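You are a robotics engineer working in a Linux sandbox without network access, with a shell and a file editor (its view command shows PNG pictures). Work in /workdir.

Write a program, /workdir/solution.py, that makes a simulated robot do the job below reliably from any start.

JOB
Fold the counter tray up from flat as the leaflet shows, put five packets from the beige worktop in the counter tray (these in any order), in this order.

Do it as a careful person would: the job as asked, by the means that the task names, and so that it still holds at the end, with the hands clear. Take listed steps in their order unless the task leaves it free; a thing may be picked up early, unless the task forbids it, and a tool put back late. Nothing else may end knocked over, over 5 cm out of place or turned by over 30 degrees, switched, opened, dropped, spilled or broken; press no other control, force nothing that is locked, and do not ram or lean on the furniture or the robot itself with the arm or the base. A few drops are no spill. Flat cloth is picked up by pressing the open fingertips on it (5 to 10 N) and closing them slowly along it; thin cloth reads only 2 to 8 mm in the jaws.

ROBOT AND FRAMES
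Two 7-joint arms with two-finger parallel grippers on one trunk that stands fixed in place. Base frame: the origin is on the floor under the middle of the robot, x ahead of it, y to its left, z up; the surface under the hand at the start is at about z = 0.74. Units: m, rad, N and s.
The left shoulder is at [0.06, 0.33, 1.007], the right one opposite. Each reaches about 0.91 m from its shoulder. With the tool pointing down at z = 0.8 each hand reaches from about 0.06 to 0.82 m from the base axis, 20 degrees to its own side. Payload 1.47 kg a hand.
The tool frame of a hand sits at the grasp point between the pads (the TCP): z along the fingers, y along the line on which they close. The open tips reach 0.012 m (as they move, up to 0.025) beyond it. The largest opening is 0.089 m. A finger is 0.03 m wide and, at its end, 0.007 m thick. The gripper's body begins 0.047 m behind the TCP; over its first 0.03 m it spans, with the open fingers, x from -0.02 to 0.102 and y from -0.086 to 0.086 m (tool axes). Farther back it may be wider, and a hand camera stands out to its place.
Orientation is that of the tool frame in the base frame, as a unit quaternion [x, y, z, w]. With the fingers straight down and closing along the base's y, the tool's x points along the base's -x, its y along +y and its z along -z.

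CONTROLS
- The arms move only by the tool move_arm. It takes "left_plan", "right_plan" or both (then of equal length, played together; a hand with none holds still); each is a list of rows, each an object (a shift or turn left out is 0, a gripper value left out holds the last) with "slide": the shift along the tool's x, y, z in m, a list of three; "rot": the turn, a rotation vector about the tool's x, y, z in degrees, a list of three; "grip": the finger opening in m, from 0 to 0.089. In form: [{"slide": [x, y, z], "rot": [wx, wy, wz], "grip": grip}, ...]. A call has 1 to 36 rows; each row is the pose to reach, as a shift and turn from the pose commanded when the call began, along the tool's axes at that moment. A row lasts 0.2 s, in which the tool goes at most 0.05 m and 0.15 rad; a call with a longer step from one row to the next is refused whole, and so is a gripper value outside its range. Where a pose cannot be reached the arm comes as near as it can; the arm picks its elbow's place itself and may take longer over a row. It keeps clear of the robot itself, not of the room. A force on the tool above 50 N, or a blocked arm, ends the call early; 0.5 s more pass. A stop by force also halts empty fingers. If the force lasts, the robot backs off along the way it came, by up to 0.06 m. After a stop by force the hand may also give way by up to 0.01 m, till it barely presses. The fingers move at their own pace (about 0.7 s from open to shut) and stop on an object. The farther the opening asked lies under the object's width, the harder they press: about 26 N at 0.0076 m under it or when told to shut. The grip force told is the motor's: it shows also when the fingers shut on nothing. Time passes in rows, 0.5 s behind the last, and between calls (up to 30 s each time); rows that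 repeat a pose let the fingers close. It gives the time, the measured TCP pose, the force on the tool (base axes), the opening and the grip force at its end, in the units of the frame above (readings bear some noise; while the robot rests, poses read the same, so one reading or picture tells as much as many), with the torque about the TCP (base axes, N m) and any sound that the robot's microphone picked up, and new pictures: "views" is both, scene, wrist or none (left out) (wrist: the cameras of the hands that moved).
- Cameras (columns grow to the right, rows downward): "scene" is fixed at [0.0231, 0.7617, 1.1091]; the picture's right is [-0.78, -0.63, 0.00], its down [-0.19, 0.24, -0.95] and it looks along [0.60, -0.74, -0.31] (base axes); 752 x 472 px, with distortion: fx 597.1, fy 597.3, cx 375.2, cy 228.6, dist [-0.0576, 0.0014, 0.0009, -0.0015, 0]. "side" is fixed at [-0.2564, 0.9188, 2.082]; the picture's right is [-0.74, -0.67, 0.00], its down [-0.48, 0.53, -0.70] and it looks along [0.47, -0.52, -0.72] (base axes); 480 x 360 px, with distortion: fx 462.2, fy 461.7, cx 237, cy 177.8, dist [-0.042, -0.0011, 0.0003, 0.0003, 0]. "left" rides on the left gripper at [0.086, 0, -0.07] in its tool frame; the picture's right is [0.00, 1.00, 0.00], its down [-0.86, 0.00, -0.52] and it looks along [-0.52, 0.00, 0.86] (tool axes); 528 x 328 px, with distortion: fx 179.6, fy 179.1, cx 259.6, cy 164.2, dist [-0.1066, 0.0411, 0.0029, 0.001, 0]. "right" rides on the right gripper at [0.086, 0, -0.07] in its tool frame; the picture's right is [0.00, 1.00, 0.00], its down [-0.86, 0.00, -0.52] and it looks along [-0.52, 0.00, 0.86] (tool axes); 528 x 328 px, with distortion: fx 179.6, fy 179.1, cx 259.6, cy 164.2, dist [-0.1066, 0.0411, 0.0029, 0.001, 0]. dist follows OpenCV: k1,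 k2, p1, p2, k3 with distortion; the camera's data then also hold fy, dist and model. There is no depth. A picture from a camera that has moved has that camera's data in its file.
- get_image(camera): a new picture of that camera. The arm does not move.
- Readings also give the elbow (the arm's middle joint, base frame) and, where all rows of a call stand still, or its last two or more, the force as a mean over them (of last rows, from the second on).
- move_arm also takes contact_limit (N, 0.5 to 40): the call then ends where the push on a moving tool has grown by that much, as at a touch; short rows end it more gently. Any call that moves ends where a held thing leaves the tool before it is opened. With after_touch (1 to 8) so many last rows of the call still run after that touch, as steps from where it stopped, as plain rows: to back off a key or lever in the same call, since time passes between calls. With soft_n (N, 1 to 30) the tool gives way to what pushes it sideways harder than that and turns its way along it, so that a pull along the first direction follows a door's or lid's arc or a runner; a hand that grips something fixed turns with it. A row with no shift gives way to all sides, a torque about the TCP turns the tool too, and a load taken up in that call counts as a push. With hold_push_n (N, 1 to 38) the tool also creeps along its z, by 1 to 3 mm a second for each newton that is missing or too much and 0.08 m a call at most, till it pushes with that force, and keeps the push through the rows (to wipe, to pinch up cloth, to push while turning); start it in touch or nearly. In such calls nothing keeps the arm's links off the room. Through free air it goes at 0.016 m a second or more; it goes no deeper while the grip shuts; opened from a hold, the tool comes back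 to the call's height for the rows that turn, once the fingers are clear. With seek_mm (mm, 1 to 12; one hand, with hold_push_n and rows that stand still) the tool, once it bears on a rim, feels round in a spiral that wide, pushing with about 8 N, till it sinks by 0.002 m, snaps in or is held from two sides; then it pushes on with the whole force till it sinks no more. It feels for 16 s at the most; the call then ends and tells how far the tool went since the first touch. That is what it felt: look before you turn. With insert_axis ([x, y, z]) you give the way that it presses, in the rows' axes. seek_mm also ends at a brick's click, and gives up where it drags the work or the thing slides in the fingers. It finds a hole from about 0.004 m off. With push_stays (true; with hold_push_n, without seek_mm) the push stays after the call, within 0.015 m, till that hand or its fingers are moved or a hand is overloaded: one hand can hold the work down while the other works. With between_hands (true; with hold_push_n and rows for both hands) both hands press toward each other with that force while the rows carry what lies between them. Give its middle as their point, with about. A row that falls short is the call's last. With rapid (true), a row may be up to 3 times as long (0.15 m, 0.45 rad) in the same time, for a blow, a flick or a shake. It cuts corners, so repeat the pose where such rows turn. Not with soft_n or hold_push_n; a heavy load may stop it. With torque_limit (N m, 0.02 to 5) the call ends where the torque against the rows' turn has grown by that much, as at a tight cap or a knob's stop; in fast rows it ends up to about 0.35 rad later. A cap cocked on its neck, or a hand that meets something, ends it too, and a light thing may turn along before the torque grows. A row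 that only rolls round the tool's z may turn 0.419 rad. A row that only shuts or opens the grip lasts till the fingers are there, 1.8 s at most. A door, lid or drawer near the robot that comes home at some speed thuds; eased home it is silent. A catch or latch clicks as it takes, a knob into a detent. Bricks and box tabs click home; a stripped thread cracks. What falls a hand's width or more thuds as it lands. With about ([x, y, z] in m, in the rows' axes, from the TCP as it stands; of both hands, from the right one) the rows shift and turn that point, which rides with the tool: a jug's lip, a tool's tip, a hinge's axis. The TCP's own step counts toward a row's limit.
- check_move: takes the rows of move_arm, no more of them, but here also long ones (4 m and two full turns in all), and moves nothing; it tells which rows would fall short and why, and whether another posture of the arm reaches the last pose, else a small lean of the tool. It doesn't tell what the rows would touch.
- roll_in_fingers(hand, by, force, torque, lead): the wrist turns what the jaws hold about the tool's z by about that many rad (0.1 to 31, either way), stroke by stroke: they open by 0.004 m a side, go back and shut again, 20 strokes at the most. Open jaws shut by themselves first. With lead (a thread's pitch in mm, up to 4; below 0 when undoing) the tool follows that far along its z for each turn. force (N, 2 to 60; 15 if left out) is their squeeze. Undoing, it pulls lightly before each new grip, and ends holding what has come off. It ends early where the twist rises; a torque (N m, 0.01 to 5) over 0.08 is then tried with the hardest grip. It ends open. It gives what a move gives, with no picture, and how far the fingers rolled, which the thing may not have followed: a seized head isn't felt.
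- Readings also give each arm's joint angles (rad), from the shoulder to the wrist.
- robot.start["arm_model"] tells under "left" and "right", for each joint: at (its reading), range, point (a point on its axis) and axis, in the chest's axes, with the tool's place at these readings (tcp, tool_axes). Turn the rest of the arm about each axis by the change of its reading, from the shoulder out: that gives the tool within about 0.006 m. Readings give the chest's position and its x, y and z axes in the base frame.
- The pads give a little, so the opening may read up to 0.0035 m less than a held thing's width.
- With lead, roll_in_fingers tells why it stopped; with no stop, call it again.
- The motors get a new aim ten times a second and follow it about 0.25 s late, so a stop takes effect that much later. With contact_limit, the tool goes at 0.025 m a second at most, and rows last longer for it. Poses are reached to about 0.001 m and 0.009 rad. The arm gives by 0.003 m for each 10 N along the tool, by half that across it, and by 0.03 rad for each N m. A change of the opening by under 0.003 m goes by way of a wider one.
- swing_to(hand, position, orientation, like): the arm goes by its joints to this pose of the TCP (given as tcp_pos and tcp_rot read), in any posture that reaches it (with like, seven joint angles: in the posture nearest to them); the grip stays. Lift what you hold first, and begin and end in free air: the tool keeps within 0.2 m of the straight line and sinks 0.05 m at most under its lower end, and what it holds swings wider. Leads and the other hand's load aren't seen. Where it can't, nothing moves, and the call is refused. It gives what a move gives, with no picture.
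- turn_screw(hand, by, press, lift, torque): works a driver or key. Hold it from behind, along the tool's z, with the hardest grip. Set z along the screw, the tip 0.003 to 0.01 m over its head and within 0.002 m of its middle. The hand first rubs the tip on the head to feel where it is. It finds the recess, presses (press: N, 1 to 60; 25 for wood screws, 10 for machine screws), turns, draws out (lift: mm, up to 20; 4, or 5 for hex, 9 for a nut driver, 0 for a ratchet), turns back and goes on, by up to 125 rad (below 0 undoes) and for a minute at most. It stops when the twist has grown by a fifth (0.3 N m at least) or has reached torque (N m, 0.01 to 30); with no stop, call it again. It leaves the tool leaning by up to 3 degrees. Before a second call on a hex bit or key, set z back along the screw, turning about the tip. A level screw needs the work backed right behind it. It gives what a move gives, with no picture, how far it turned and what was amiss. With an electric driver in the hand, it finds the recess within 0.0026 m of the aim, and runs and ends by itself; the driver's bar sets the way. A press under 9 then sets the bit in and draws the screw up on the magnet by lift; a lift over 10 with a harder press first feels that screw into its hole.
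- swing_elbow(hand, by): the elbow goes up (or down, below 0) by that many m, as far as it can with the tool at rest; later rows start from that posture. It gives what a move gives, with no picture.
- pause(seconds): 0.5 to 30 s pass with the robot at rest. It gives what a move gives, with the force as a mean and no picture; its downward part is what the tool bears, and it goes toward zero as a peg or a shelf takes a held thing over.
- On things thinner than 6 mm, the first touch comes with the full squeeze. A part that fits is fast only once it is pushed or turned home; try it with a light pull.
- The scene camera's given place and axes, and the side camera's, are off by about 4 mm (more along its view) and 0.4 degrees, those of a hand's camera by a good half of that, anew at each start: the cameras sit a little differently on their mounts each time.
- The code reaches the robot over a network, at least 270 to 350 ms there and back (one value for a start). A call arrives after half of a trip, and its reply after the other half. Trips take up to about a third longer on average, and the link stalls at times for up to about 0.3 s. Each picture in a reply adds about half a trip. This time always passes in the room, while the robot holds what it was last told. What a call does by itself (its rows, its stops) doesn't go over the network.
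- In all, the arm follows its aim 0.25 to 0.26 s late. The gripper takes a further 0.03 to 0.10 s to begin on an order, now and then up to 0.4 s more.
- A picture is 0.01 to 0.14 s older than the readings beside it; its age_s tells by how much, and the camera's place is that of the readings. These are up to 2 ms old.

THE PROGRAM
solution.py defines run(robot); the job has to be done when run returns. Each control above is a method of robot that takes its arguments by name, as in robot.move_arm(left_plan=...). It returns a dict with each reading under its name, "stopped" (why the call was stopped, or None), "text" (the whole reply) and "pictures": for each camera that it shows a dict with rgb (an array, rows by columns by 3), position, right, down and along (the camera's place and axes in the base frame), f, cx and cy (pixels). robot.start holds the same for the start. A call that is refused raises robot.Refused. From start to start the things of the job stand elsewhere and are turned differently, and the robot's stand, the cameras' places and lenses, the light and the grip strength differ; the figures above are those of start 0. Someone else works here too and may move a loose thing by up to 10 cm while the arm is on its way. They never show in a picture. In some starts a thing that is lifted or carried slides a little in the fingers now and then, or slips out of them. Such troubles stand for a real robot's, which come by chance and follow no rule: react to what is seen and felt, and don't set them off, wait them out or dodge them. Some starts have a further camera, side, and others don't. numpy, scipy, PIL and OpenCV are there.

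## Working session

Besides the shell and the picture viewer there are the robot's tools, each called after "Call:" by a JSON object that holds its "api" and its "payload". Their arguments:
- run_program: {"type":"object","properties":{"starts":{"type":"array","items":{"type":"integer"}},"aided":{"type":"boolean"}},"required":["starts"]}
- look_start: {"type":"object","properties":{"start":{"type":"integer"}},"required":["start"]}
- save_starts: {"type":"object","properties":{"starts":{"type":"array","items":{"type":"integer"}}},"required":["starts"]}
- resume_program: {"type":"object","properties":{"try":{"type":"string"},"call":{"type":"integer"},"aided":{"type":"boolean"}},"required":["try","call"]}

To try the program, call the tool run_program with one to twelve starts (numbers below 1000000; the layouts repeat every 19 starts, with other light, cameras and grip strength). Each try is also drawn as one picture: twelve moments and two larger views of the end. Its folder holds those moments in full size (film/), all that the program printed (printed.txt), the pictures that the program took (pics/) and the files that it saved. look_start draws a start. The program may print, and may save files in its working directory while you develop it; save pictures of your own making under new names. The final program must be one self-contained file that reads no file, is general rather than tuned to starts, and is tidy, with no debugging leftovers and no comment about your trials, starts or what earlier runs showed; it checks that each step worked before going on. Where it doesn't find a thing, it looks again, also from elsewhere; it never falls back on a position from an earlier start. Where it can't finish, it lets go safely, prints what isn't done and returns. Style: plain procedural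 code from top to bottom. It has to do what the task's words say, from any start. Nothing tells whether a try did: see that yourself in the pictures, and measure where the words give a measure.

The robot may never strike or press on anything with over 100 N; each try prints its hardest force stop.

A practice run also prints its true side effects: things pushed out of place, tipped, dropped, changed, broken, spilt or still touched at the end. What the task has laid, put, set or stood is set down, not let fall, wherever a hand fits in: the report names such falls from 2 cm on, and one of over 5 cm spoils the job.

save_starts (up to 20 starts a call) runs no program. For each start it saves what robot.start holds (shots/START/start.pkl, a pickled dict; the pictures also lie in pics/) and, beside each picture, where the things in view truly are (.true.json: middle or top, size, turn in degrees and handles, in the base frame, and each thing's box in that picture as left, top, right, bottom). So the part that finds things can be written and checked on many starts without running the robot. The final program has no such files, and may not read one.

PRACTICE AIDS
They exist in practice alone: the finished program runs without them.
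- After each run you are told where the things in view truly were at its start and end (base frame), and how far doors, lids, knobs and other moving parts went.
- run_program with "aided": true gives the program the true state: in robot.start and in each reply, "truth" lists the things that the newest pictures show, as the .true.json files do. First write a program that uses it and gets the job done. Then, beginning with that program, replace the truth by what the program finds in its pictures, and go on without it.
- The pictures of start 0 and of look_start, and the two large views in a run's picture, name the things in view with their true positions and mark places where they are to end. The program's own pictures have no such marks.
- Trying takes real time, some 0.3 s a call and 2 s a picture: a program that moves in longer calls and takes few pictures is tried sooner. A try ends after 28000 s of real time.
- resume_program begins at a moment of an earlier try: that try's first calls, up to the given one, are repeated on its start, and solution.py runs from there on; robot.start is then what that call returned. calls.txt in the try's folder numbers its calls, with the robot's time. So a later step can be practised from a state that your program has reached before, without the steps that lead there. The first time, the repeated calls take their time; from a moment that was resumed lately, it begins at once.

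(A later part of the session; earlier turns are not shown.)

View /workdir/runs/154_start305/film.png

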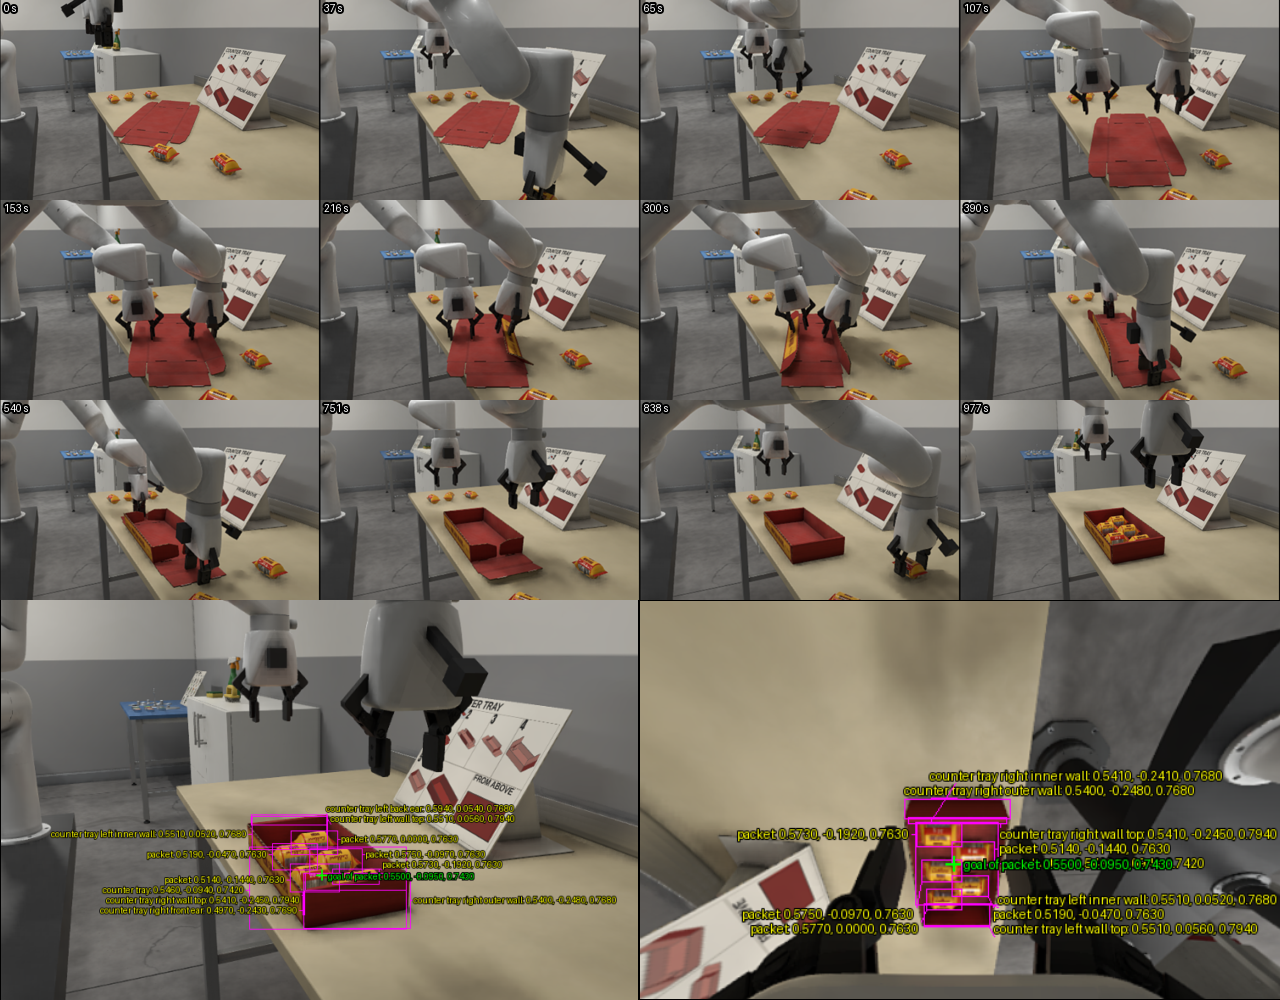

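Call:
{"api": "run_program", "payload": {"starts": [310,311,312,313,314,315,316,317,318]}}

```text
start 310: the program ran to its end; ended at 801 s after 394 calls; force stops 0; side effects: none; picture: runs/155_start310/film.png
truly, at the start (base frame, m): counter tray middle [0.536, 0.137, 0.741], turned -79.0 degrees; packet middle [0.454, -0.243, 0.76], turned -64.0 degrees; counter tray inside top [0.54, 0.138, 0.743], turned -79.0 degrees; packet middle [0.539, 0.466, 0.76], turned -92.0 degrees; packet middle [0.449, 0.505, 0.76], turned -79.0 degrees; packet middle [0.614, -0.205, 0.76], turned -91.0 degrees; packet middle [0.71, 0.428, 0.76], turned -111.0 degrees; counter tray right front ear middle [0.47, -0.063, 0.741], turned to 0.0 degrees (shut 90.0, open 0.0); counter tray left front ear middle [0.401, 0.299, 0.741], turned to 0.0 degrees (shut 90.0, open 0.0); counter tray right outer wall middle [0.57, -0.04, 0.741], turned to 0.0 degrees (shut 90.0, open 0.0); counter tray right wall top middle [0.575, -0.069, 0.741], turned to 0.0 degrees (shut 90.0, open 0.0); counter tray right inner wall middle [0.581, -0.098, 0.741], turned to 0.0 degrees (shut 90.0, open 0.0); counter tray left outer wall middle [0.502, 0.314, 0.741], turned to 0.0 degrees (shut 90.0, open 0.0); counter tray left wall top middle [0.496, 0.343, 0.741], turned to 0.0 degrees (shut 90.0, open 0.0); counter tray front wall middle [0.434, 0.118, 0.741], turned to 0.0 degrees (shut 90.0, open 0.0); counter tray left inner wall middle [0.491, 0.372, 0.741], turned to 0.0 degrees (shut 90.0, open 0.0)
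truly, at the end (base frame, m): counter tray middle [0.493, 0.089, 0.741], turned -73.0 degrees; packet middle [0.549, 0.005, 0.763], turned 17.0 degrees; counter tray inside top [0.497, 0.09, 0.743], turned -73.0 degrees; packet middle [0.481, 0.034, 0.763], turned 17.0 degrees; packet middle [0.518, 0.096, 0.763], turned -163.0 degrees; packet middle [0.453, 0.127, 0.763], turned -162.0 degrees; packet middle [0.492, 0.188, 0.763], turned -164.0 degrees; counter tray right wall top middle [0.536, -0.055, 0.794], turned to 94.7 degrees (shut 90.0, open 0.0); counter tray left wall top middle [0.45, 0.233, 0.794], turned to 93.5 degrees (shut 90.0, open 0.0); counter tray right outer wall middle [0.537, -0.058, 0.768], turned to 89.5 degrees (shut 90.0, open 0.0); counter tray left outer wall middle [0.449, 0.236, 0.768], turned to 89.5 degrees (shut 90.0, open 0.0); counter tray right inner wall middle [0.535, -0.051, 0.768], turned to 84.5 degrees (shut 90.0, open 0.0); counter tray right back ear middle [0.578, -0.043, 0.769], turned to 89.6 degrees (shut 90.0, open 0.0); counter tray right front ear middle [0.494, -0.068, 0.769], turned to 89.6 degrees (shut 90.0, open 0.0); counter tray left inner wall middle [0.451, 0.229, 0.768], turned to 85.7 degrees (shut 90.0, open 0.0); counter tray left back ear middle [0.492, 0.245, 0.769], turned to 89.6 degrees (shut 90.0, open 0.0)
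truly, parts that move: counter tray right front ear turns from 90 (shut) to 0 (open) degrees: 0 at the start, -32.4 to 147.8 on the way, 89.6 at the end; counter tray left front ear turns from 90 (shut) to 0 (open) degrees: 0 at the start, -32.4 to 146.9 on the way, 89.6 at the end; counter tray right outer wall turns from 90 (shut) to 0 (open) degrees: 0 at the start, 0 to 90.5 on the way, 89.5 at the end; counter tray right wall top turns from 90 (shut) to 0 (open) degrees: 0 at the start, 0 to 99.3 on the way, 94.7 at the end; counter tray right inner wall turns from 90 (shut) to 0 (open) degrees: 0 at the start, 0 to 108.4 on the way, 84.5 at the end; counter tray left outer wall turns from 90 (shut) to 0 (open) degrees: 0 at the start, 0 to 92.2 on the way, 89.5 at the end; counter tray left wall top turns from 90 (shut) to 0 (open) degrees: 0 at the start, 0 to 98.1 on the way, 93.5 at the end; counter tray front wall turns from 90 (shut) to 0 (open) degrees: 0 at the start, 0 to 149.2 on the way, 86.1 at the end
The tray is folded and locked, and five packets lie in it.

start 311: the program ran to its end; ended at 758 s after 363 calls; force stops 0; side effects: none; picture: runs/155_start311/film.png
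truly, at the start (base frame, m): counter tray middle [0.528, 0.044, 0.741], turned -106.0 degrees; packet middle [0.419, -0.334, 0.76], turned -77.0 degrees; counter tray inside top [0.532, 0.043, 0.743], turned -106.0 degrees; packet middle [0.616, -0.302, 0.76], turned -66.0 degrees; packet middle [0.644, 0.432, 0.76], turned -88.0 degrees; packet middle [0.4, 0.437, 0.76], turned -103.0 degrees; packet middle [0.397, 0.289, 0.76], turned -108.0 degrees; counter tray right outer wall middle [0.477, -0.129, 0.741], turned to 0.0 degrees (shut 90.0, open 0.0); counter tray right wall top middle [0.469, -0.158, 0.741], turned to 0.0 degrees (shut 90.0, open 0.0); counter tray right inner wall middle [0.461, -0.186, 0.741], turned to 0.0 degrees (shut 90.0, open 0.0); counter tray right front ear middle [0.378, -0.105, 0.741], turned to 0.0 degrees (shut 90.0, open 0.0); counter tray right back ear middle [0.574, -0.162, 0.741], turned to 0.0 degrees (shut 90.0, open 0.0); counter tray left front ear middle [0.482, 0.249, 0.741], turned to 0.0 degrees (shut 90.0, open 0.0); counter tray front wall middle [0.429, 0.073, 0.741], turned to 0.0 degrees (shut 90.0, open 0.0); counter tray left outer wall middle [0.578, 0.216, 0.741], turned to 0.0 degrees (shut 90.0, open 0.0); counter tray left wall top middle [0.587, 0.245, 0.741], turned to 0.0 degrees (shut 90.0, open 0.0)
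truly, at the end (base frame, m): counter tray middle [0.471, 0.037, 0.741], turned -102.0 degrees; packet middle [0.5, 0.031, 0.763], turned 168.0 degrees; counter tray inside top [0.475, 0.036, 0.743], turned -102.0 degrees; packet middle [0.435, -0.004, 0.763], turned -12.0 degrees; packet middle [0.478, -0.063, 0.763], turned -11.0 degrees; packet middle [0.454, 0.089, 0.763], turned 168.0 degrees; packet middle [0.517, 0.126, 0.763], turned 168.0 degrees; counter tray left wall top middle [0.501, 0.184, 0.794], turned to 94.0 degrees (shut 90.0, open 0.0); counter tray right wall top middle [0.44, -0.11, 0.794], turned to 93.7 degrees (shut 90.0, open 0.0); counter tray left outer wall middle [0.502, 0.188, 0.768], turned to 89.5 degrees (shut 90.0, open 0.0); counter tray right outer wall middle [0.439, -0.113, 0.768], turned to 89.5 degrees (shut 90.0, open 0.0); counter tray left inner wall middle [0.501, 0.181, 0.768], turned to 85.3 degrees (shut 90.0, open 0.0); counter tray right inner wall middle [0.441, -0.106, 0.768], turned to 85.5 degrees (shut 90.0, open 0.0); counter tray left front ear middle [0.458, 0.193, 0.769], turned to 89.6 degrees (shut 90.0, open 0.0); counter tray left back ear middle [0.543, 0.176, 0.767], turned to 89.6 degrees (shut 90.0, open 0.0); counter tray right back ear middle [0.482, -0.118, 0.767], turned to 89.6 degrees (shut 90.0, open 0.0)
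truly, parts that move: counter tray right outer wall turns from 90 (shut) to 0 (open) degrees: 0 at the start, 0 to 90.6 on the way, 89.5 at the end; counter tray right wall top turns from 90 (shut) to 0 (open) degrees: 0 at the start, 0 to 98.7 on the way, 93.7 at the end; counter tray right inner wall turns from 90 (shut) to 0 (open) degrees: 0 at the start, 0 to 109 on the way, 85.5 at the end; counter tray right front ear turns from 90 (shut) to 0 (open) degrees: 0 at the start, -19.6 to 149.7 on the way, 89.6 at the end; counter tray right back ear turns from 90 (shut) to 0 (open) degrees: 0 at the start, -26.4 to 159.3 on the way, 89.6 at the end; counter tray left front ear turns from 90 (shut) to 0 (open) degrees: 0 at the start, -19.6 to 151.9 on the way, 89.6 at the end; counter tray front wall turns from 90 (shut) to 0 (open) degrees: 0 at the start, 0 to 144.7 on the way, 86.1 at the end; counter tray left outer wall turns from 90 (shut) to 0 (open) degrees: 0 at the start, -0.1 to 92.2 on the way, 89.5 at the end
The tray is folded and locked, and five packets lie in it.

start 312: the program ran to its end; ended at 752 s after 362 calls; force stops 0; side effects: none; picture: runs/155_start312/film.png
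truly, at the start (base frame, m): counter tray middle [0.481, -0.005, 0.741], turned 106.0 degrees; packet middle [0.664, 0.336, 0.76], turned -93.0 degrees; counter tray inside top [0.478, -0.006, 0.743], turned 106.0 degrees; packet middle [0.455, 0.349, 0.76], turned -111.0 degrees; packet middle [0.321, 0.381, 0.76], turned -93.0 degrees; packet middle [0.564, -0.337, 0.76], turned -67.0 degrees; packet middle [0.394, -0.4, 0.76], turned -106.0 degrees; counter tray right front ear middle [0.529, 0.2, 0.741], turned to 0.0 degrees (shut 90.0, open 0.0); counter tray right wall top middle [0.424, 0.197, 0.741], turned to 0.0 degrees (shut 90.0, open 0.0); counter tray right outer wall middle [0.433, 0.168, 0.741], turned to 0.0 degrees (shut 90.0, open 0.0); counter tray right inner wall middle [0.416, 0.225, 0.741], turned to 0.0 degrees (shut 90.0, open 0.0); counter tray right back ear middle [0.333, 0.144, 0.741], turned to 0.0 degrees (shut 90.0, open 0.0); counter tray left back ear middle [0.434, -0.21, 0.741], turned to 0.0 degrees (shut 90.0, open 0.0); counter tray front wall middle [0.581, 0.023, 0.741], turned to 0.0 degrees (shut 90.0, open 0.0); counter tray left outer wall middle [0.53, -0.178, 0.741], turned to 0.0 degrees (shut 90.0, open 0.0); counter tray left wall top middle [0.539, -0.207, 0.741], turned to 0.0 degrees (shut 90.0, open 0.0)
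truly, at the end (base frame, m): counter tray middle [0.453, -0.06, 0.742], turned 101.0 degrees; packet middle [0.432, -0.114, 0.763], turned 12.0 degrees; counter tray inside top [0.449, -0.061, 0.743], turned 101.0 degrees; packet middle [0.499, -0.148, 0.763], turned 12.0 degrees; packet middle [0.481, -0.054, 0.763], turned -169.0 degrees; packet middle [0.412, -0.021, 0.763], turned -168.0 degrees; packet middle [0.461, 0.04, 0.763], turned -169.0 degrees; counter tray right wall top middle [0.423, 0.087, 0.794], turned to 93.7 degrees (shut 90.0, open 0.0); counter tray left wall top middle [0.483, -0.207, 0.794], turned to 94.9 degrees (shut 90.0, open 0.0); counter tray right outer wall middle [0.423, 0.091, 0.768], turned to 89.5 degrees (shut 90.0, open 0.0); counter tray left outer wall middle [0.484, -0.21, 0.768], turned to 89.5 degrees (shut 90.0, open 0.0); counter tray right inner wall middle [0.424, 0.084, 0.768], turned to 85.6 degrees (shut 90.0, open 0.0); counter tray left inner wall middle [0.482, -0.203, 0.768], turned to 84.3 degrees (shut 90.0, open 0.0); counter tray right front ear middle [0.466, 0.096, 0.768], turned to 89.6 degrees (shut 90.0, open 0.0); counter tray left front ear middle [0.526, -0.198, 0.768], turned to 89.6 degrees (shut 90.0, open 0.0); counter tray right back ear middle [0.382, 0.079, 0.767], turned to 89.6 degrees (shut 90.0, open 0.0)
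truly, parts that move: counter tray right front ear turns from 90 (shut) to 0 (open) degrees: 0 at the start, -24.6 to 153.9 on the way, 89.6 at the end; counter tray right wall top turns from 90 (shut) to 0 (open) degrees: 0 at the start, 0 to 98 on the way, 93.7 at the end; counter tray right outer wall turns from 90 (shut) to 0 (open) degrees: 0 at the start, 0 to 92.5 on the way, 89.5 at the end; counter tray right inner wall turns from 90 (shut) to 0 (open) degrees: 0 at the start, 0 to 109.9 on the way, 85.6 at the end; counter tray right back ear turns from 90 (shut) to 0 (open) degrees: 0 at the start, -14.9 to 148.6 on the way, 89.6 at the end; counter tray left back ear turns from 90 (shut) to 0 (open) degrees: 0 at the start, -14.9 to 152.6 on the way, 89.6 at the end; counter tray front wall turns from 90 (shut) to 0 (open) degrees: 0 at the start, 0 to 146.5 on the way, 87.2 at the end; counter tray left outer wall turns from 90 (shut) to 0 (open) degrees: 0 at the start, 0 to 90.5 on the way, 89.5 at the end
The tray is folded and locked, and five packets lie in it.

start 313: the program ran to its end; ended at 1141 s after 563 calls; force stops 1, the hardest at 50 N; side effects: none; picture: runs/155_start313/film.png
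truly, at the start (base frame, m): counter tray middle [0.517, 0.157, 0.741], turned 77.0 degrees; packet middle [0.472, -0.281, 0.76], turned -61.0 degrees; counter tray inside top [0.513, 0.158, 0.743], turned 77.0 degrees; packet middle [0.525, 0.501, 0.76], turned -109.0 degrees; packet middle [0.646, -0.246, 0.76], turned -52.0 degrees; packet middle [0.398, 0.465, 0.76], turned -90.0 degrees; packet middle [0.679, 0.47, 0.76], turned -63.0 degrees; counter tray left outer wall middle [0.477, -0.019, 0.741], turned to 0.0 degrees (shut 90.0, open 0.0); counter tray left wall top middle [0.471, -0.048, 0.741], turned to 0.0 degrees (shut 90.0, open 0.0); counter tray left inner wall middle [0.464, -0.077, 0.741], turned to 0.0 degrees (shut 90.0, open 0.0); counter tray left back ear middle [0.377, -0.001, 0.741], turned to 0.0 degrees (shut 90.0, open 0.0); counter tray left front ear middle [0.576, -0.045, 0.741], turned to 0.0 degrees (shut 90.0, open 0.0); counter tray right back ear middle [0.458, 0.359, 0.741], turned to 0.0 degrees (shut 90.0, open 0.0); counter tray back wall middle [0.416, 0.179, 0.741], turned to 0.0 degrees (shut 90.0, open 0.0); counter tray front wall middle [0.617, 0.134, 0.741], turned to 0.0 degrees (shut 90.0, open 0.0); counter tray right outer wall middle [0.556, 0.332, 0.741], turned to 0.0 degrees (shut 90.0, open 0.0)
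truly, at the end (base frame, m): counter tray middle [0.49, -0.011, 0.741], turned 71.0 degrees; packet middle [0.486, -0.111, 0.763], turned -18.0 degrees; counter tray inside top [0.486, -0.009, 0.743], turned 71.0 degrees; packet middle [0.45, -0.048, 0.763], turned -23.0 degrees; packet middle [0.514, -0.019, 0.763], turned 161.0 degrees; packet middle [0.477, 0.044, 0.763], turned 161.0 degrees; packet middle [0.547, 0.071, 0.763], turned 161.0 degrees; counter tray left wall top middle [0.442, -0.153, 0.794], turned to 93.0 degrees (shut 90.0, open 0.0); counter tray right wall top middle [0.538, 0.131, 0.794], turned to 94.6 degrees (shut 90.0, open 0.0); counter tray left outer wall middle [0.441, -0.156, 0.768], turned to 89.5 degrees (shut 90.0, open 0.0); counter tray right outer wall middle [0.539, 0.135, 0.768], turned to 89.5 degrees (shut 90.0, open 0.0); counter tray left inner wall middle [0.443, -0.149, 0.768], turned to 86.2 degrees (shut 90.0, open 0.0); counter tray right inner wall middle [0.537, 0.128, 0.768], turned to 84.6 degrees (shut 90.0, open 0.0); counter tray left back ear middle [0.4, -0.139, 0.769], turned to 89.6 degrees (shut 90.0, open 0.0); counter tray left front ear middle [0.483, -0.167, 0.768], turned to 89.6 degrees (shut 90.0, open 0.0); counter tray right back ear middle [0.497, 0.146, 0.769], turned to 89.6 degrees (shut 90.0, open 0.0)
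truly, parts that move: counter tray left outer wall turns from 90 (shut) to 0 (open) degrees: 0 at the start, 0 to 90.6 on the way, 89.5 at the end; counter tray left wall top turns from 90 (shut) to 0 (open) degrees: 0 at the start, -0.1 to 98.9 on the way, 93 at the end; counter tray left inner wall turns from 90 (shut) to 0 (open) degrees: 0 at the start, 0 to 109 on the way, 86.2 at the end; counter tray left back ear turns from 90 (shut) to 0 (open) degrees: 0 at the start, -20.7 to 148.2 on the way, 89.6 at the end; counter tray left front ear turns from 90 (shut) to 0 (open) degrees: 0 at the start, -27.3 to 164 on the way, 89.6 at the end; counter tray right back ear turns from 90 (shut) to 0 (open) degrees: 0 at the start, -20.7 to 149.8 on the way, 89.6 at the end; counter tray back wall turns from 90 (shut) to 0 (open) degrees: 0 at the start, 0 to 145.1 on the way, 86.3 at the end; counter tray front wall turns from 90 (shut) to 0 (open) degrees: 0 at the start, 0 to 147.4 on the way, 87.6 at the end
The tray is folded and locked, and five packets lie in it.

start 314: the program ran to its end; ended at 704 s after 329 calls; force stops 0; side effects: none; picture: runs/155_start314/film.png
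truly, at the start (base frame, m): counter tray middle [0.509, -0.016, 0.741], turned 104.0 degrees; packet middle [0.417, 0.362, 0.76], turned -96.0 degrees; counter tray inside top [0.505, -0.016, 0.743], turned 104.0 degrees; packet middle [0.512, 0.327, 0.76], turned -85.0 degrees; packet middle [0.624, -0.371, 0.76], turned -84.0 degrees; packet middle [0.706, 0.231, 0.76], turned -80.0 degrees; packet middle [0.433, -0.336, 0.76], turned -100.0 degrees; counter tray right inner wall middle [0.453, 0.217, 0.741], turned to 0.0 degrees (shut 90.0, open 0.0); counter tray right wall top middle [0.46, 0.188, 0.741], turned to 0.0 degrees (shut 90.0, open 0.0); counter tray right outer wall middle [0.467, 0.159, 0.741], turned to 0.0 degrees (shut 90.0, open 0.0); counter tray right front ear middle [0.565, 0.187, 0.741], turned to 0.0 degrees (shut 90.0, open 0.0); counter tray right back ear middle [0.367, 0.14, 0.741], turned to 0.0 degrees (shut 90.0, open 0.0); counter tray front wall middle [0.609, 0.009, 0.741], turned to 0.0 degrees (shut 90.0, open 0.0); counter tray left back ear middle [0.453, -0.219, 0.741], turned to 0.0 degrees (shut 90.0, open 0.0); counter tray back wall middle [0.409, -0.04, 0.741], turned to 0.0 degrees (shut 90.0, open 0.0); counter tray left outer wall middle [0.551, -0.191, 0.741], turned to 0.0 degrees (shut 90.0, open 0.0)
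truly, at the end (base frame, m): counter tray middle [0.492, -0.011, 0.741], turned 108.0 degrees; packet middle [0.519, -0.003, 0.763], turned -163.0 degrees; counter tray inside top [0.488, -0.012, 0.743], turned 108.0 degrees; packet middle [0.481, -0.065, 0.763], turned 18.0 degrees; packet middle [0.453, 0.029, 0.763], turned -171.0 degrees; packet middle [0.549, -0.093, 0.763], turned 18.0 degrees; packet middle [0.49, 0.089, 0.763], turned -162.0 degrees; counter tray right wall top middle [0.446, 0.132, 0.794], turned to 94.6 degrees (shut 90.0, open 0.0); counter tray left wall top middle [0.537, -0.154, 0.794], turned to 94.8 degrees (shut 90.0, open 0.0); counter tray right outer wall middle [0.445, 0.136, 0.768], turned to 89.5 degrees (shut 90.0, open 0.0); counter tray left outer wall middle [0.538, -0.157, 0.768], turned to 89.5 degrees (shut 90.0, open 0.0); counter tray right inner wall middle [0.448, 0.129, 0.768], turned to 84.6 degrees (shut 90.0, open 0.0); counter tray left inner wall middle [0.536, -0.15, 0.768], turned to 84.4 degrees (shut 90.0, open 0.0); counter tray right back ear middle [0.405, 0.119, 0.769], turned to 89.6 degrees (shut 90.0, open 0.0); counter tray left back ear middle [0.495, -0.167, 0.769], turned to 89.6 degrees (shut 90.0, open 0.0); counter tray right front ear middle [0.487, 0.145, 0.767], turned to 89.6 degrees (shut 90.0, open 0.0)
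truly, parts that move: counter tray right inner wall turns from 90 (shut) to 0 (open) degrees: 0 at the start, 0 to 109 on the way, 84.6 at the end; counter tray right wall top turns from 90 (shut) to 0 (open) degrees: 0 at the start, 0 to 97.8 on the way, 94.6 at the end; counter tray right outer wall turns from 90 (shut) to 0 (open) degrees: 0 at the start, 0 to 92.4 on the way, 89.5 at the end; counter tray right front ear turns from 90 (shut) to 0 (open) degrees: 0 at the start, -24.7 to 155.1 on the way, 89.6 at the end; counter tray right back ear turns from 90 (shut) to 0 (open) degrees: 0 at the start, -19.7 to 148.1 on the way, 89.6 at the end; counter tray front wall turns from 90 (shut) to 0 (open) degrees: 0 at the start, 0 to 146.6 on the way, 89.5 at the end; counter tray left back ear turns from 90 (shut) to 0 (open) degrees: 0 at the start, -19.7 to 152.6 on the way, 89.6 at the end; counter tray back wall turns from 90 (shut) to 0 (open) degrees: 0 at the start, 0 to 144.7 on the way, 86 at the end
The tray is folded and locked, and five packets lie in it.

start 315: the program ran to its end; ended at 760 s after 369 calls; force stops 0; side effects: none; picture: runs/155_start315/film.png
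truly, at the start (base frame, m): counter tray middle [0.554, -0.014, 0.741], turned -92.0 degrees; packet middle [0.693, 0.258, 0.76], turned -98.0 degrees; counter tray inside top [0.558, -0.014, 0.743], turned -92.0 degrees; packet middle [0.473, 0.312, 0.76], turned -98.0 degrees; packet middle [0.448, -0.35, 0.76], turned -110.0 degrees; packet middle [0.69, -0.396, 0.76], turned -114.0 degrees; packet middle [0.385, 0.3, 0.76], turned -92.0 degrees; counter tray right inner wall middle [0.547, -0.253, 0.741], turned to 0.0 degrees (shut 90.0, open 0.0); counter tray right wall top middle [0.548, -0.224, 0.741], turned to 0.0 degrees (shut 90.0, open 0.0); counter tray right outer wall middle [0.548, -0.194, 0.741], turned to 0.0 degrees (shut 90.0, open 0.0); counter tray right back ear middle [0.65, -0.201, 0.741], turned to 0.0 degrees (shut 90.0, open 0.0); counter tray right front ear middle [0.447, -0.195, 0.741], turned to 0.0 degrees (shut 90.0, open 0.0); counter tray left front ear middle [0.457, 0.173, 0.741], turned to 0.0 degrees (shut 90.0, open 0.0); counter tray left outer wall middle [0.559, 0.166, 0.741], turned to 0.0 degrees (shut 90.0, open 0.0); counter tray left wall top middle [0.56, 0.196, 0.741], turned to 0.0 degrees (shut 90.0, open 0.0); counter tray left inner wall middle [0.56, 0.225, 0.741], turned to 0.0 degrees (shut 90.0, open 0.0)
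truly, at the end (base frame, m): counter tray middle [0.495, 0.001, 0.741], turned -100.0 degrees; packet middle [0.459, -0.041, 0.763], turned -10.0 degrees; counter tray inside top [0.499, 0.0, 0.743], turned -100.0 degrees; packet middle [0.541, 0.09, 0.763], turned 171.0 degrees; packet middle [0.52, -0.003, 0.763], turned 171.0 degrees; packet middle [0.476, 0.051, 0.763], turned 170.0 degrees; packet middle [0.505, -0.1, 0.763], turned -10.0 degrees; counter tray right wall top middle [0.469, -0.147, 0.794], turned to 94.3 degrees (shut 90.0, open 0.0); counter tray left wall top middle [0.52, 0.149, 0.794], turned to 94.2 degrees (shut 90.0, open 0.0); counter tray right outer wall middle [0.469, -0.151, 0.768], turned to 89.5 degrees (shut 90.0, open 0.0); counter tray left outer wall middle [0.52, 0.152, 0.768], turned to 89.5 degrees (shut 90.0, open 0.0); counter tray right inner wall middle [0.47, -0.144, 0.768], turned to 84.9 degrees (shut 90.0, open 0.0); counter tray left inner wall middle [0.519, 0.145, 0.768], turned to 85.0 degrees (shut 90.0, open 0.0); counter tray right back ear middle [0.512, -0.155, 0.768], turned to 89.6 degrees (shut 90.0, open 0.0); counter tray left back ear middle [0.562, 0.141, 0.768], turned to 89.6 degrees (shut 90.0, open 0.0); counter tray right front ear middle [0.427, -0.14, 0.768], turned to 89.6 degrees (shut 90.0, open 0.0)
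truly, parts that move: counter tray right inner wall turns from 90 (shut) to 0 (open) degrees: 0 at the start, 0 to 109.3 on the way, 84.9 at the end; counter tray right wall top turns from 90 (shut) to 0 (open) degrees: 0 at the start, 0 to 98.3 on the way, 94.3 at the end; counter tray right outer wall turns from 90 (shut) to 0 (open) degrees: 0 at the start, 0 to 90.6 on the way, 89.5 at the end; counter tray right back ear turns from 90 (shut) to 0 (open) degrees: 0 at the start, -26.6 to 158.6 on the way, 89.6 at the end; counter tray right front ear turns from 90 (shut) to 0 (open) degrees: 0 at the start, -18.2 to 150.5 on the way, 89.6 at the end; counter tray left front ear turns from 90 (shut) to 0 (open) degrees: 0 at the start, -18.2 to 149 on the way, 89.6 at the end; counter tray left outer wall turns from 90 (shut) to 0 (open) degrees: 0 at the start, -0.1 to 92.3 on the way, 89.5 at the end; counter tray left wall top turns from 90 (shut) to 0 (open) degrees: 0 at the start, 0 to 98 on the way, 94.2 at the end
The tray is folded and locked, and five packets lie in it.

start 316: the program ran to its end; ended at 855 s after 410 calls; force stops 0; side effects: none; picture: runs/155_start316/film.png
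truly, at the start (base frame, m): counter tray middle [0.617, 0.002, 0.741], turned -95.0 degrees; packet middle [0.504, 0.363, 0.76], turned -77.0 degrees; counter tray inside top [0.621, 0.002, 0.743], turned -95.0 degrees; packet middle [0.715, -0.289, 0.76], turned -120.0 degrees; packet middle [0.499, -0.339, 0.76], turned -122.0 degrees; packet middle [0.433, 0.334, 0.76], turned -91.0 degrees; packet middle [0.769, 0.326, 0.76], turned -49.0 degrees; counter tray left inner wall middle [0.637, 0.241, 0.741], turned to 0.0 degrees (shut 90.0, open 0.0); counter tray left wall top middle [0.635, 0.211, 0.741], turned to 0.0 degrees (shut 90.0, open 0.0); counter tray left front ear middle [0.531, 0.195, 0.741], turned to 0.0 degrees (shut 90.0, open 0.0); counter tray left outer wall middle [0.632, 0.182, 0.741], turned to 0.0 degrees (shut 90.0, open 0.0); counter tray left back ear middle [0.734, 0.177, 0.741], turned to 0.0 degrees (shut 90.0, open 0.0); counter tray right front ear middle [0.499, -0.172, 0.741], turned to 0.0 degrees (shut 90.0, open 0.0); counter tray front wall middle [0.514, 0.011, 0.741], turned to 0.0 degrees (shut 90.0, open 0.0); counter tray right outer wall middle [0.601, -0.177, 0.741], turned to 0.0 degrees (shut 90.0, open 0.0); counter tray right wall top middle [0.598, -0.207, 0.741], turned to 0.0 degrees (shut 90.0, open 0.0)
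truly, at the end (base frame, m): counter tray middle [0.524, -0.021, 0.741], turned -104.0 degrees; packet middle [0.528, -0.121, 0.763], turned -14.0 degrees; counter tray inside top [0.528, -0.022, 0.743], turned -104.0 degrees; packet middle [0.484, -0.059, 0.763], turned -14.0 degrees; packet middle [0.55, -0.031, 0.763], turned 165.0 degrees; packet middle [0.507, 0.031, 0.763], turned 166.0 degrees; packet middle [0.575, 0.066, 0.763], turned 166.0 degrees; counter tray right wall top middle [0.486, -0.166, 0.794], turned to 94.0 degrees (shut 90.0, open 0.0); counter tray left wall top middle [0.561, 0.125, 0.795], turned to 88.3 degrees (shut 90.0, open 0.0); counter tray right outer wall middle [0.486, -0.169, 0.768], turned to 89.5 degrees (shut 90.0, open 0.0); counter tray left outer wall middle [0.562, 0.128, 0.768], turned to 89.4 degrees (shut 90.0, open 0.0); counter tray right inner wall middle [0.487, -0.162, 0.768], turned to 85.2 degrees (shut 90.0, open 0.0); counter tray left inner wall middle [0.56, 0.121, 0.769], turned to 91.0 degrees (shut 90.0, open 0.0); counter tray right back ear middle [0.529, -0.177, 0.769], turned to 89.6 degrees (shut 90.0, open 0.0); counter tray right front ear middle [0.444, -0.155, 0.769], turned to 89.6 degrees (shut 90.0, open 0.0); counter tray left back ear middle [0.604, 0.114, 0.769], turned to 89.6 degrees (shut 90.0, open 0.0)
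truly, parts that move: counter tray left inner wall turns from 90 (shut) to 0 (open) degrees: 0 at the start, 0 to 109.9 on the way, 91 at the end; counter tray left wall top turns from 90 (shut) to 0 (open) degrees: 0 at the start, 0 to 97.9 on the way, 88.3 at the end; counter tray left front ear turns from 90 (shut) to 0 (open) degrees: 0 at the start, -26 to 150.6 on the way, 89.6 at the end; counter tray left outer wall turns from 90 (shut) to 0 (open) degrees: 0 at the start, 0 to 91.9 on the way, 89.4 at the end; counter tray left back ear turns from 90 (shut) to 0 (open) degrees: 0 at the start, -23.4 to 150.6 on the way, 89.6 at the end; counter tray right front ear turns from 90 (shut) to 0 (open) degrees: 0 at the start, -26 to 149.2 on the way, 89.6 at the end; counter tray front wall turns from 90 (shut) to 0 (open) degrees: 0 at the start, 0 to 147 on the way, 86.1 at the end; counter tray right outer wall turns from 90 (shut) to 0 (open) degrees: 0 at the start, 0 to 90.6 on the way, 89.5 at the end
The tray is folded and locked, and five packets lie in it.

start 317: the program ran to its end; ended at 808 s after 371 calls; force stops 0; side effects: none; picture: runs/155_start317/film.png
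truly, at the start (base frame, m): counter tray middle [0.585, 0.008, 0.741], turned -91.0 degrees; packet middle [0.463, 0.286, 0.76], turned -81.0 degrees; counter tray inside top [0.589, 0.008, 0.743], turned -91.0 degrees; packet middle [0.654, -0.437, 0.76], turned -61.0 degrees; packet middle [0.458, -0.302, 0.76], turned -79.0 degrees; packet middle [0.541, 0.342, 0.76], turned -91.0 degrees; packet middle [0.735, 0.294, 0.76], turned -80.0 degrees; counter tray right front ear middle [0.48, -0.174, 0.741], turned to 0.0 degrees (shut 90.0, open 0.0); counter tray left front ear middle [0.487, 0.194, 0.741], turned to 0.0 degrees (shut 90.0, open 0.0); counter tray right outer wall middle [0.581, -0.172, 0.741], turned to 0.0 degrees (shut 90.0, open 0.0); counter tray right wall top middle [0.581, -0.202, 0.741], turned to 0.0 degrees (shut 90.0, open 0.0); counter tray right inner wall middle [0.58, -0.231, 0.741], turned to 0.0 degrees (shut 90.0, open 0.0); counter tray front wall middle [0.482, 0.01, 0.741], turned to 0.0 degrees (shut 90.0, open 0.0); counter tray left outer wall middle [0.589, 0.188, 0.741], turned to 0.0 degrees (shut 90.0, open 0.0); counter tray left wall top middle [0.589, 0.218, 0.741], turned to 0.0 degrees (shut 90.0, open 0.0); counter tray left inner wall middle [0.59, 0.247, 0.741], turned to 0.0 degrees (shut 90.0, open 0.0)
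truly, at the end (base frame, m): counter tray middle [0.523, 0.041, 0.741], turned -76.0 degrees; packet middle [0.524, 0.139, 0.763], turned -165.0 degrees; counter tray inside top [0.527, 0.042, 0.743], turned -76.0 degrees; packet middle [0.484, 0.079, 0.763], turned -169.0 degrees; packet middle [0.55, 0.046, 0.763], turned -166.0 degrees; packet middle [0.503, -0.015, 0.763], turned 15.0 degrees; packet middle [0.573, -0.046, 0.763], turned 14.0 degrees; counter tray left wall top middle [0.486, 0.187, 0.794], turned to 94.6 degrees (shut 90.0, open 0.0); counter tray right wall top middle [0.559, -0.104, 0.794], turned to 94.8 degrees (shut 90.0, open 0.0); counter tray left outer wall middle [0.485, 0.19, 0.768], turned to 89.5 degrees (shut 90.0, open 0.0); counter tray right outer wall middle [0.56, -0.107, 0.768], turned to 89.5 degrees (shut 90.0, open 0.0); counter tray left inner wall middle [0.487, 0.183, 0.768], turned to 84.6 degrees (shut 90.0, open 0.0); counter tray right inner wall middle [0.559, -0.1, 0.768], turned to 84.4 degrees (shut 90.0, open 0.0); counter tray left back ear middle [0.528, 0.198, 0.769], turned to 89.6 degrees (shut 90.0, open 0.0); counter tray right front ear middle [0.517, -0.115, 0.769], turned to 89.6 degrees (shut 90.0, open 0.0); counter tray right back ear middle [0.602, -0.093, 0.769], turned to 89.6 degrees (shut 90.0, open 0.0)
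truly, parts that move: counter tray right front ear turns from 90 (shut) to 0 (open) degrees: 0 at the start, -22.4 to 154.1 on the way, 89.6 at the end; counter tray left front ear turns from 90 (shut) to 0 (open) degrees: 0 at the start, -22.4 to 150 on the way, 89.6 at the end; counter tray right outer wall turns from 90 (shut) to 0 (open) degrees: 0 at the start, 0 to 90.5 on the way, 89.5 at the end; counter tray right wall top turns from 90 (shut) to 0 (open) degrees: 0 at the start, 0 to 98 on the way, 94.8 at the end; counter tray right inner wall turns from 90 (shut) to 0 (open) degrees: 0 at the start, 0 to 109.3 on the way, 84.4 at the end; counter tray front wall turns from 90 (shut) to 0 (open) degrees: 0 at the start, 0 to 145.8 on the way, 86.5 at the end; counter tray left outer wall turns from 90 (shut) to 0 (open) degrees: 0 at the start, 0 to 92.3 on the way, 89.5 at the end; counter tray left wall top turns from 90 (shut) to 0 (open) degrees: 0 at the start, 0 to 98.7 on the way, 94.6 at the end
The tray is folded and locked, and five packets lie in it.

start 318: the program ran to its end; ended at 863 s after 424 calls; force stops 0; side effects: none; picture: runs/155_start318/film.png
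truly, at the start (base frame, m): counter tray middle [0.482, 0.109, 0.741], turned -89.0 degrees; packet middle [0.669, 0.262, 0.76], turned -88.0 degrees; counter tray inside top [0.486, 0.109, 0.743], turned -89.0 degrees; packet middle [0.52, 0.41, 0.76], turned -94.0 degrees; packet middle [0.458, -0.247, 0.76], turned -70.0 degrees; packet middle [0.593, -0.199, 0.76], turned -125.0 degrees; packet middle [0.441, 0.436, 0.76], turned -73.0 degrees; counter tray right front ear middle [0.383, -0.077, 0.741], turned to 0.0 degrees (shut 90.0, open 0.0); counter tray right outer wall middle [0.485, -0.071, 0.741], turned to 0.0 degrees (shut 90.0, open 0.0); counter tray left front ear middle [0.376, 0.291, 0.741], turned to 0.0 degrees (shut 90.0, open 0.0); counter tray right wall top middle [0.485, -0.101, 0.741], turned to 0.0 degrees (shut 90.0, open 0.0); counter tray right inner wall middle [0.486, -0.13, 0.741], turned to 0.0 degrees (shut 90.0, open 0.0); counter tray left outer wall middle [0.478, 0.289, 0.741], turned to 0.0 degrees (shut 90.0, open 0.0); counter tray left wall top middle [0.478, 0.319, 0.741], turned to 0.0 degrees (shut 90.0, open 0.0); counter tray front wall middle [0.378, 0.107, 0.741], turned to 0.0 degrees (shut 90.0, open 0.0); counter tray left inner wall middle [0.477, 0.348, 0.741], turned to 0.0 degrees (shut 90.0, open 0.0)
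truly, at the end (base frame, m): counter tray middle [0.466, 0.066, 0.741], turned -75.0 degrees; packet middle [0.519, -0.02, 0.763], turned 15.0 degrees; counter tray inside top [0.47, 0.067, 0.743], turned -75.0 degrees; packet middle [0.466, 0.165, 0.763], turned -165.0 degrees; packet middle [0.447, 0.012, 0.763], turned 15.0 degrees; packet middle [0.427, 0.105, 0.763], turned -164.0 degrees; packet middle [0.491, 0.073, 0.763], turned -165.0 degrees; counter tray right wall top middle [0.505, -0.079, 0.794], turned to 91.7 degrees (shut 90.0, open 0.0); counter tray left wall top middle [0.427, 0.211, 0.794], turned to 93.4 degrees (shut 90.0, open 0.0); counter tray right outer wall middle [0.506, -0.083, 0.768], turned to 89.5 degrees (shut 90.0, open 0.0); counter tray left outer wall middle [0.426, 0.214, 0.768], turned to 89.5 degrees (shut 90.0, open 0.0); counter tray right inner wall middle [0.504, -0.076, 0.768], turned to 87.5 degrees (shut 90.0, open 0.0); counter tray right front ear middle [0.462, -0.091, 0.769], turned to 89.6 degrees (shut 90.0, open 0.0); counter tray left inner wall middle [0.428, 0.207, 0.768], turned to 85.8 degrees (shut 90.0, open 0.0); counter tray right back ear middle [0.546, -0.068, 0.768], turned to 89.6 degrees (shut 90.0, open 0.0); counter tray left back ear middle [0.469, 0.222, 0.768], turned to 89.6 degrees (shut 90.0, open 0.0)
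truly, parts that move: counter tray right front ear turns from 90 (shut) to 0 (open) degrees: 0 at the start, -21.7 to 151.4 on the way, 89.6 at the end; counter tray right outer wall turns from 90 (shut) to 0 (open) degrees: 0 at the start, 0 to 90.5 on the way, 89.5 at the end; counter tray left front ear turns from 90 (shut) to 0 (open) degrees: 0 at the start, -21.7 to 146.8 on the way, 89.6 at the end; counter tray right wall top turns from 90 (shut) to 0 (open) degrees: 0 at the start, 0 to 98 on the way, 91.7 at the end; counter tray right inner wall turns from 90 (shut) to 0 (open) degrees: 0 at the start, 0 to 108.3 on the way, 87.5 at the end; counter tray left outer wall turns from 90 (shut) to 0 (open) degrees: 0 at the start, 0 to 92.3 on the way, 89.5 at the end; counter tray left wall top turns from 90 (shut) to 0 (open) degrees: 0 at the start, 0 to 97.8 on the way, 93.4 at the end; counter tray front wall turns from 90 (shut) to 0 (open) degrees: 0 at the start, 0 to 145.5 on the way, 86.1 at the end
The tray is folded and locked, and five packets lie in it.
```

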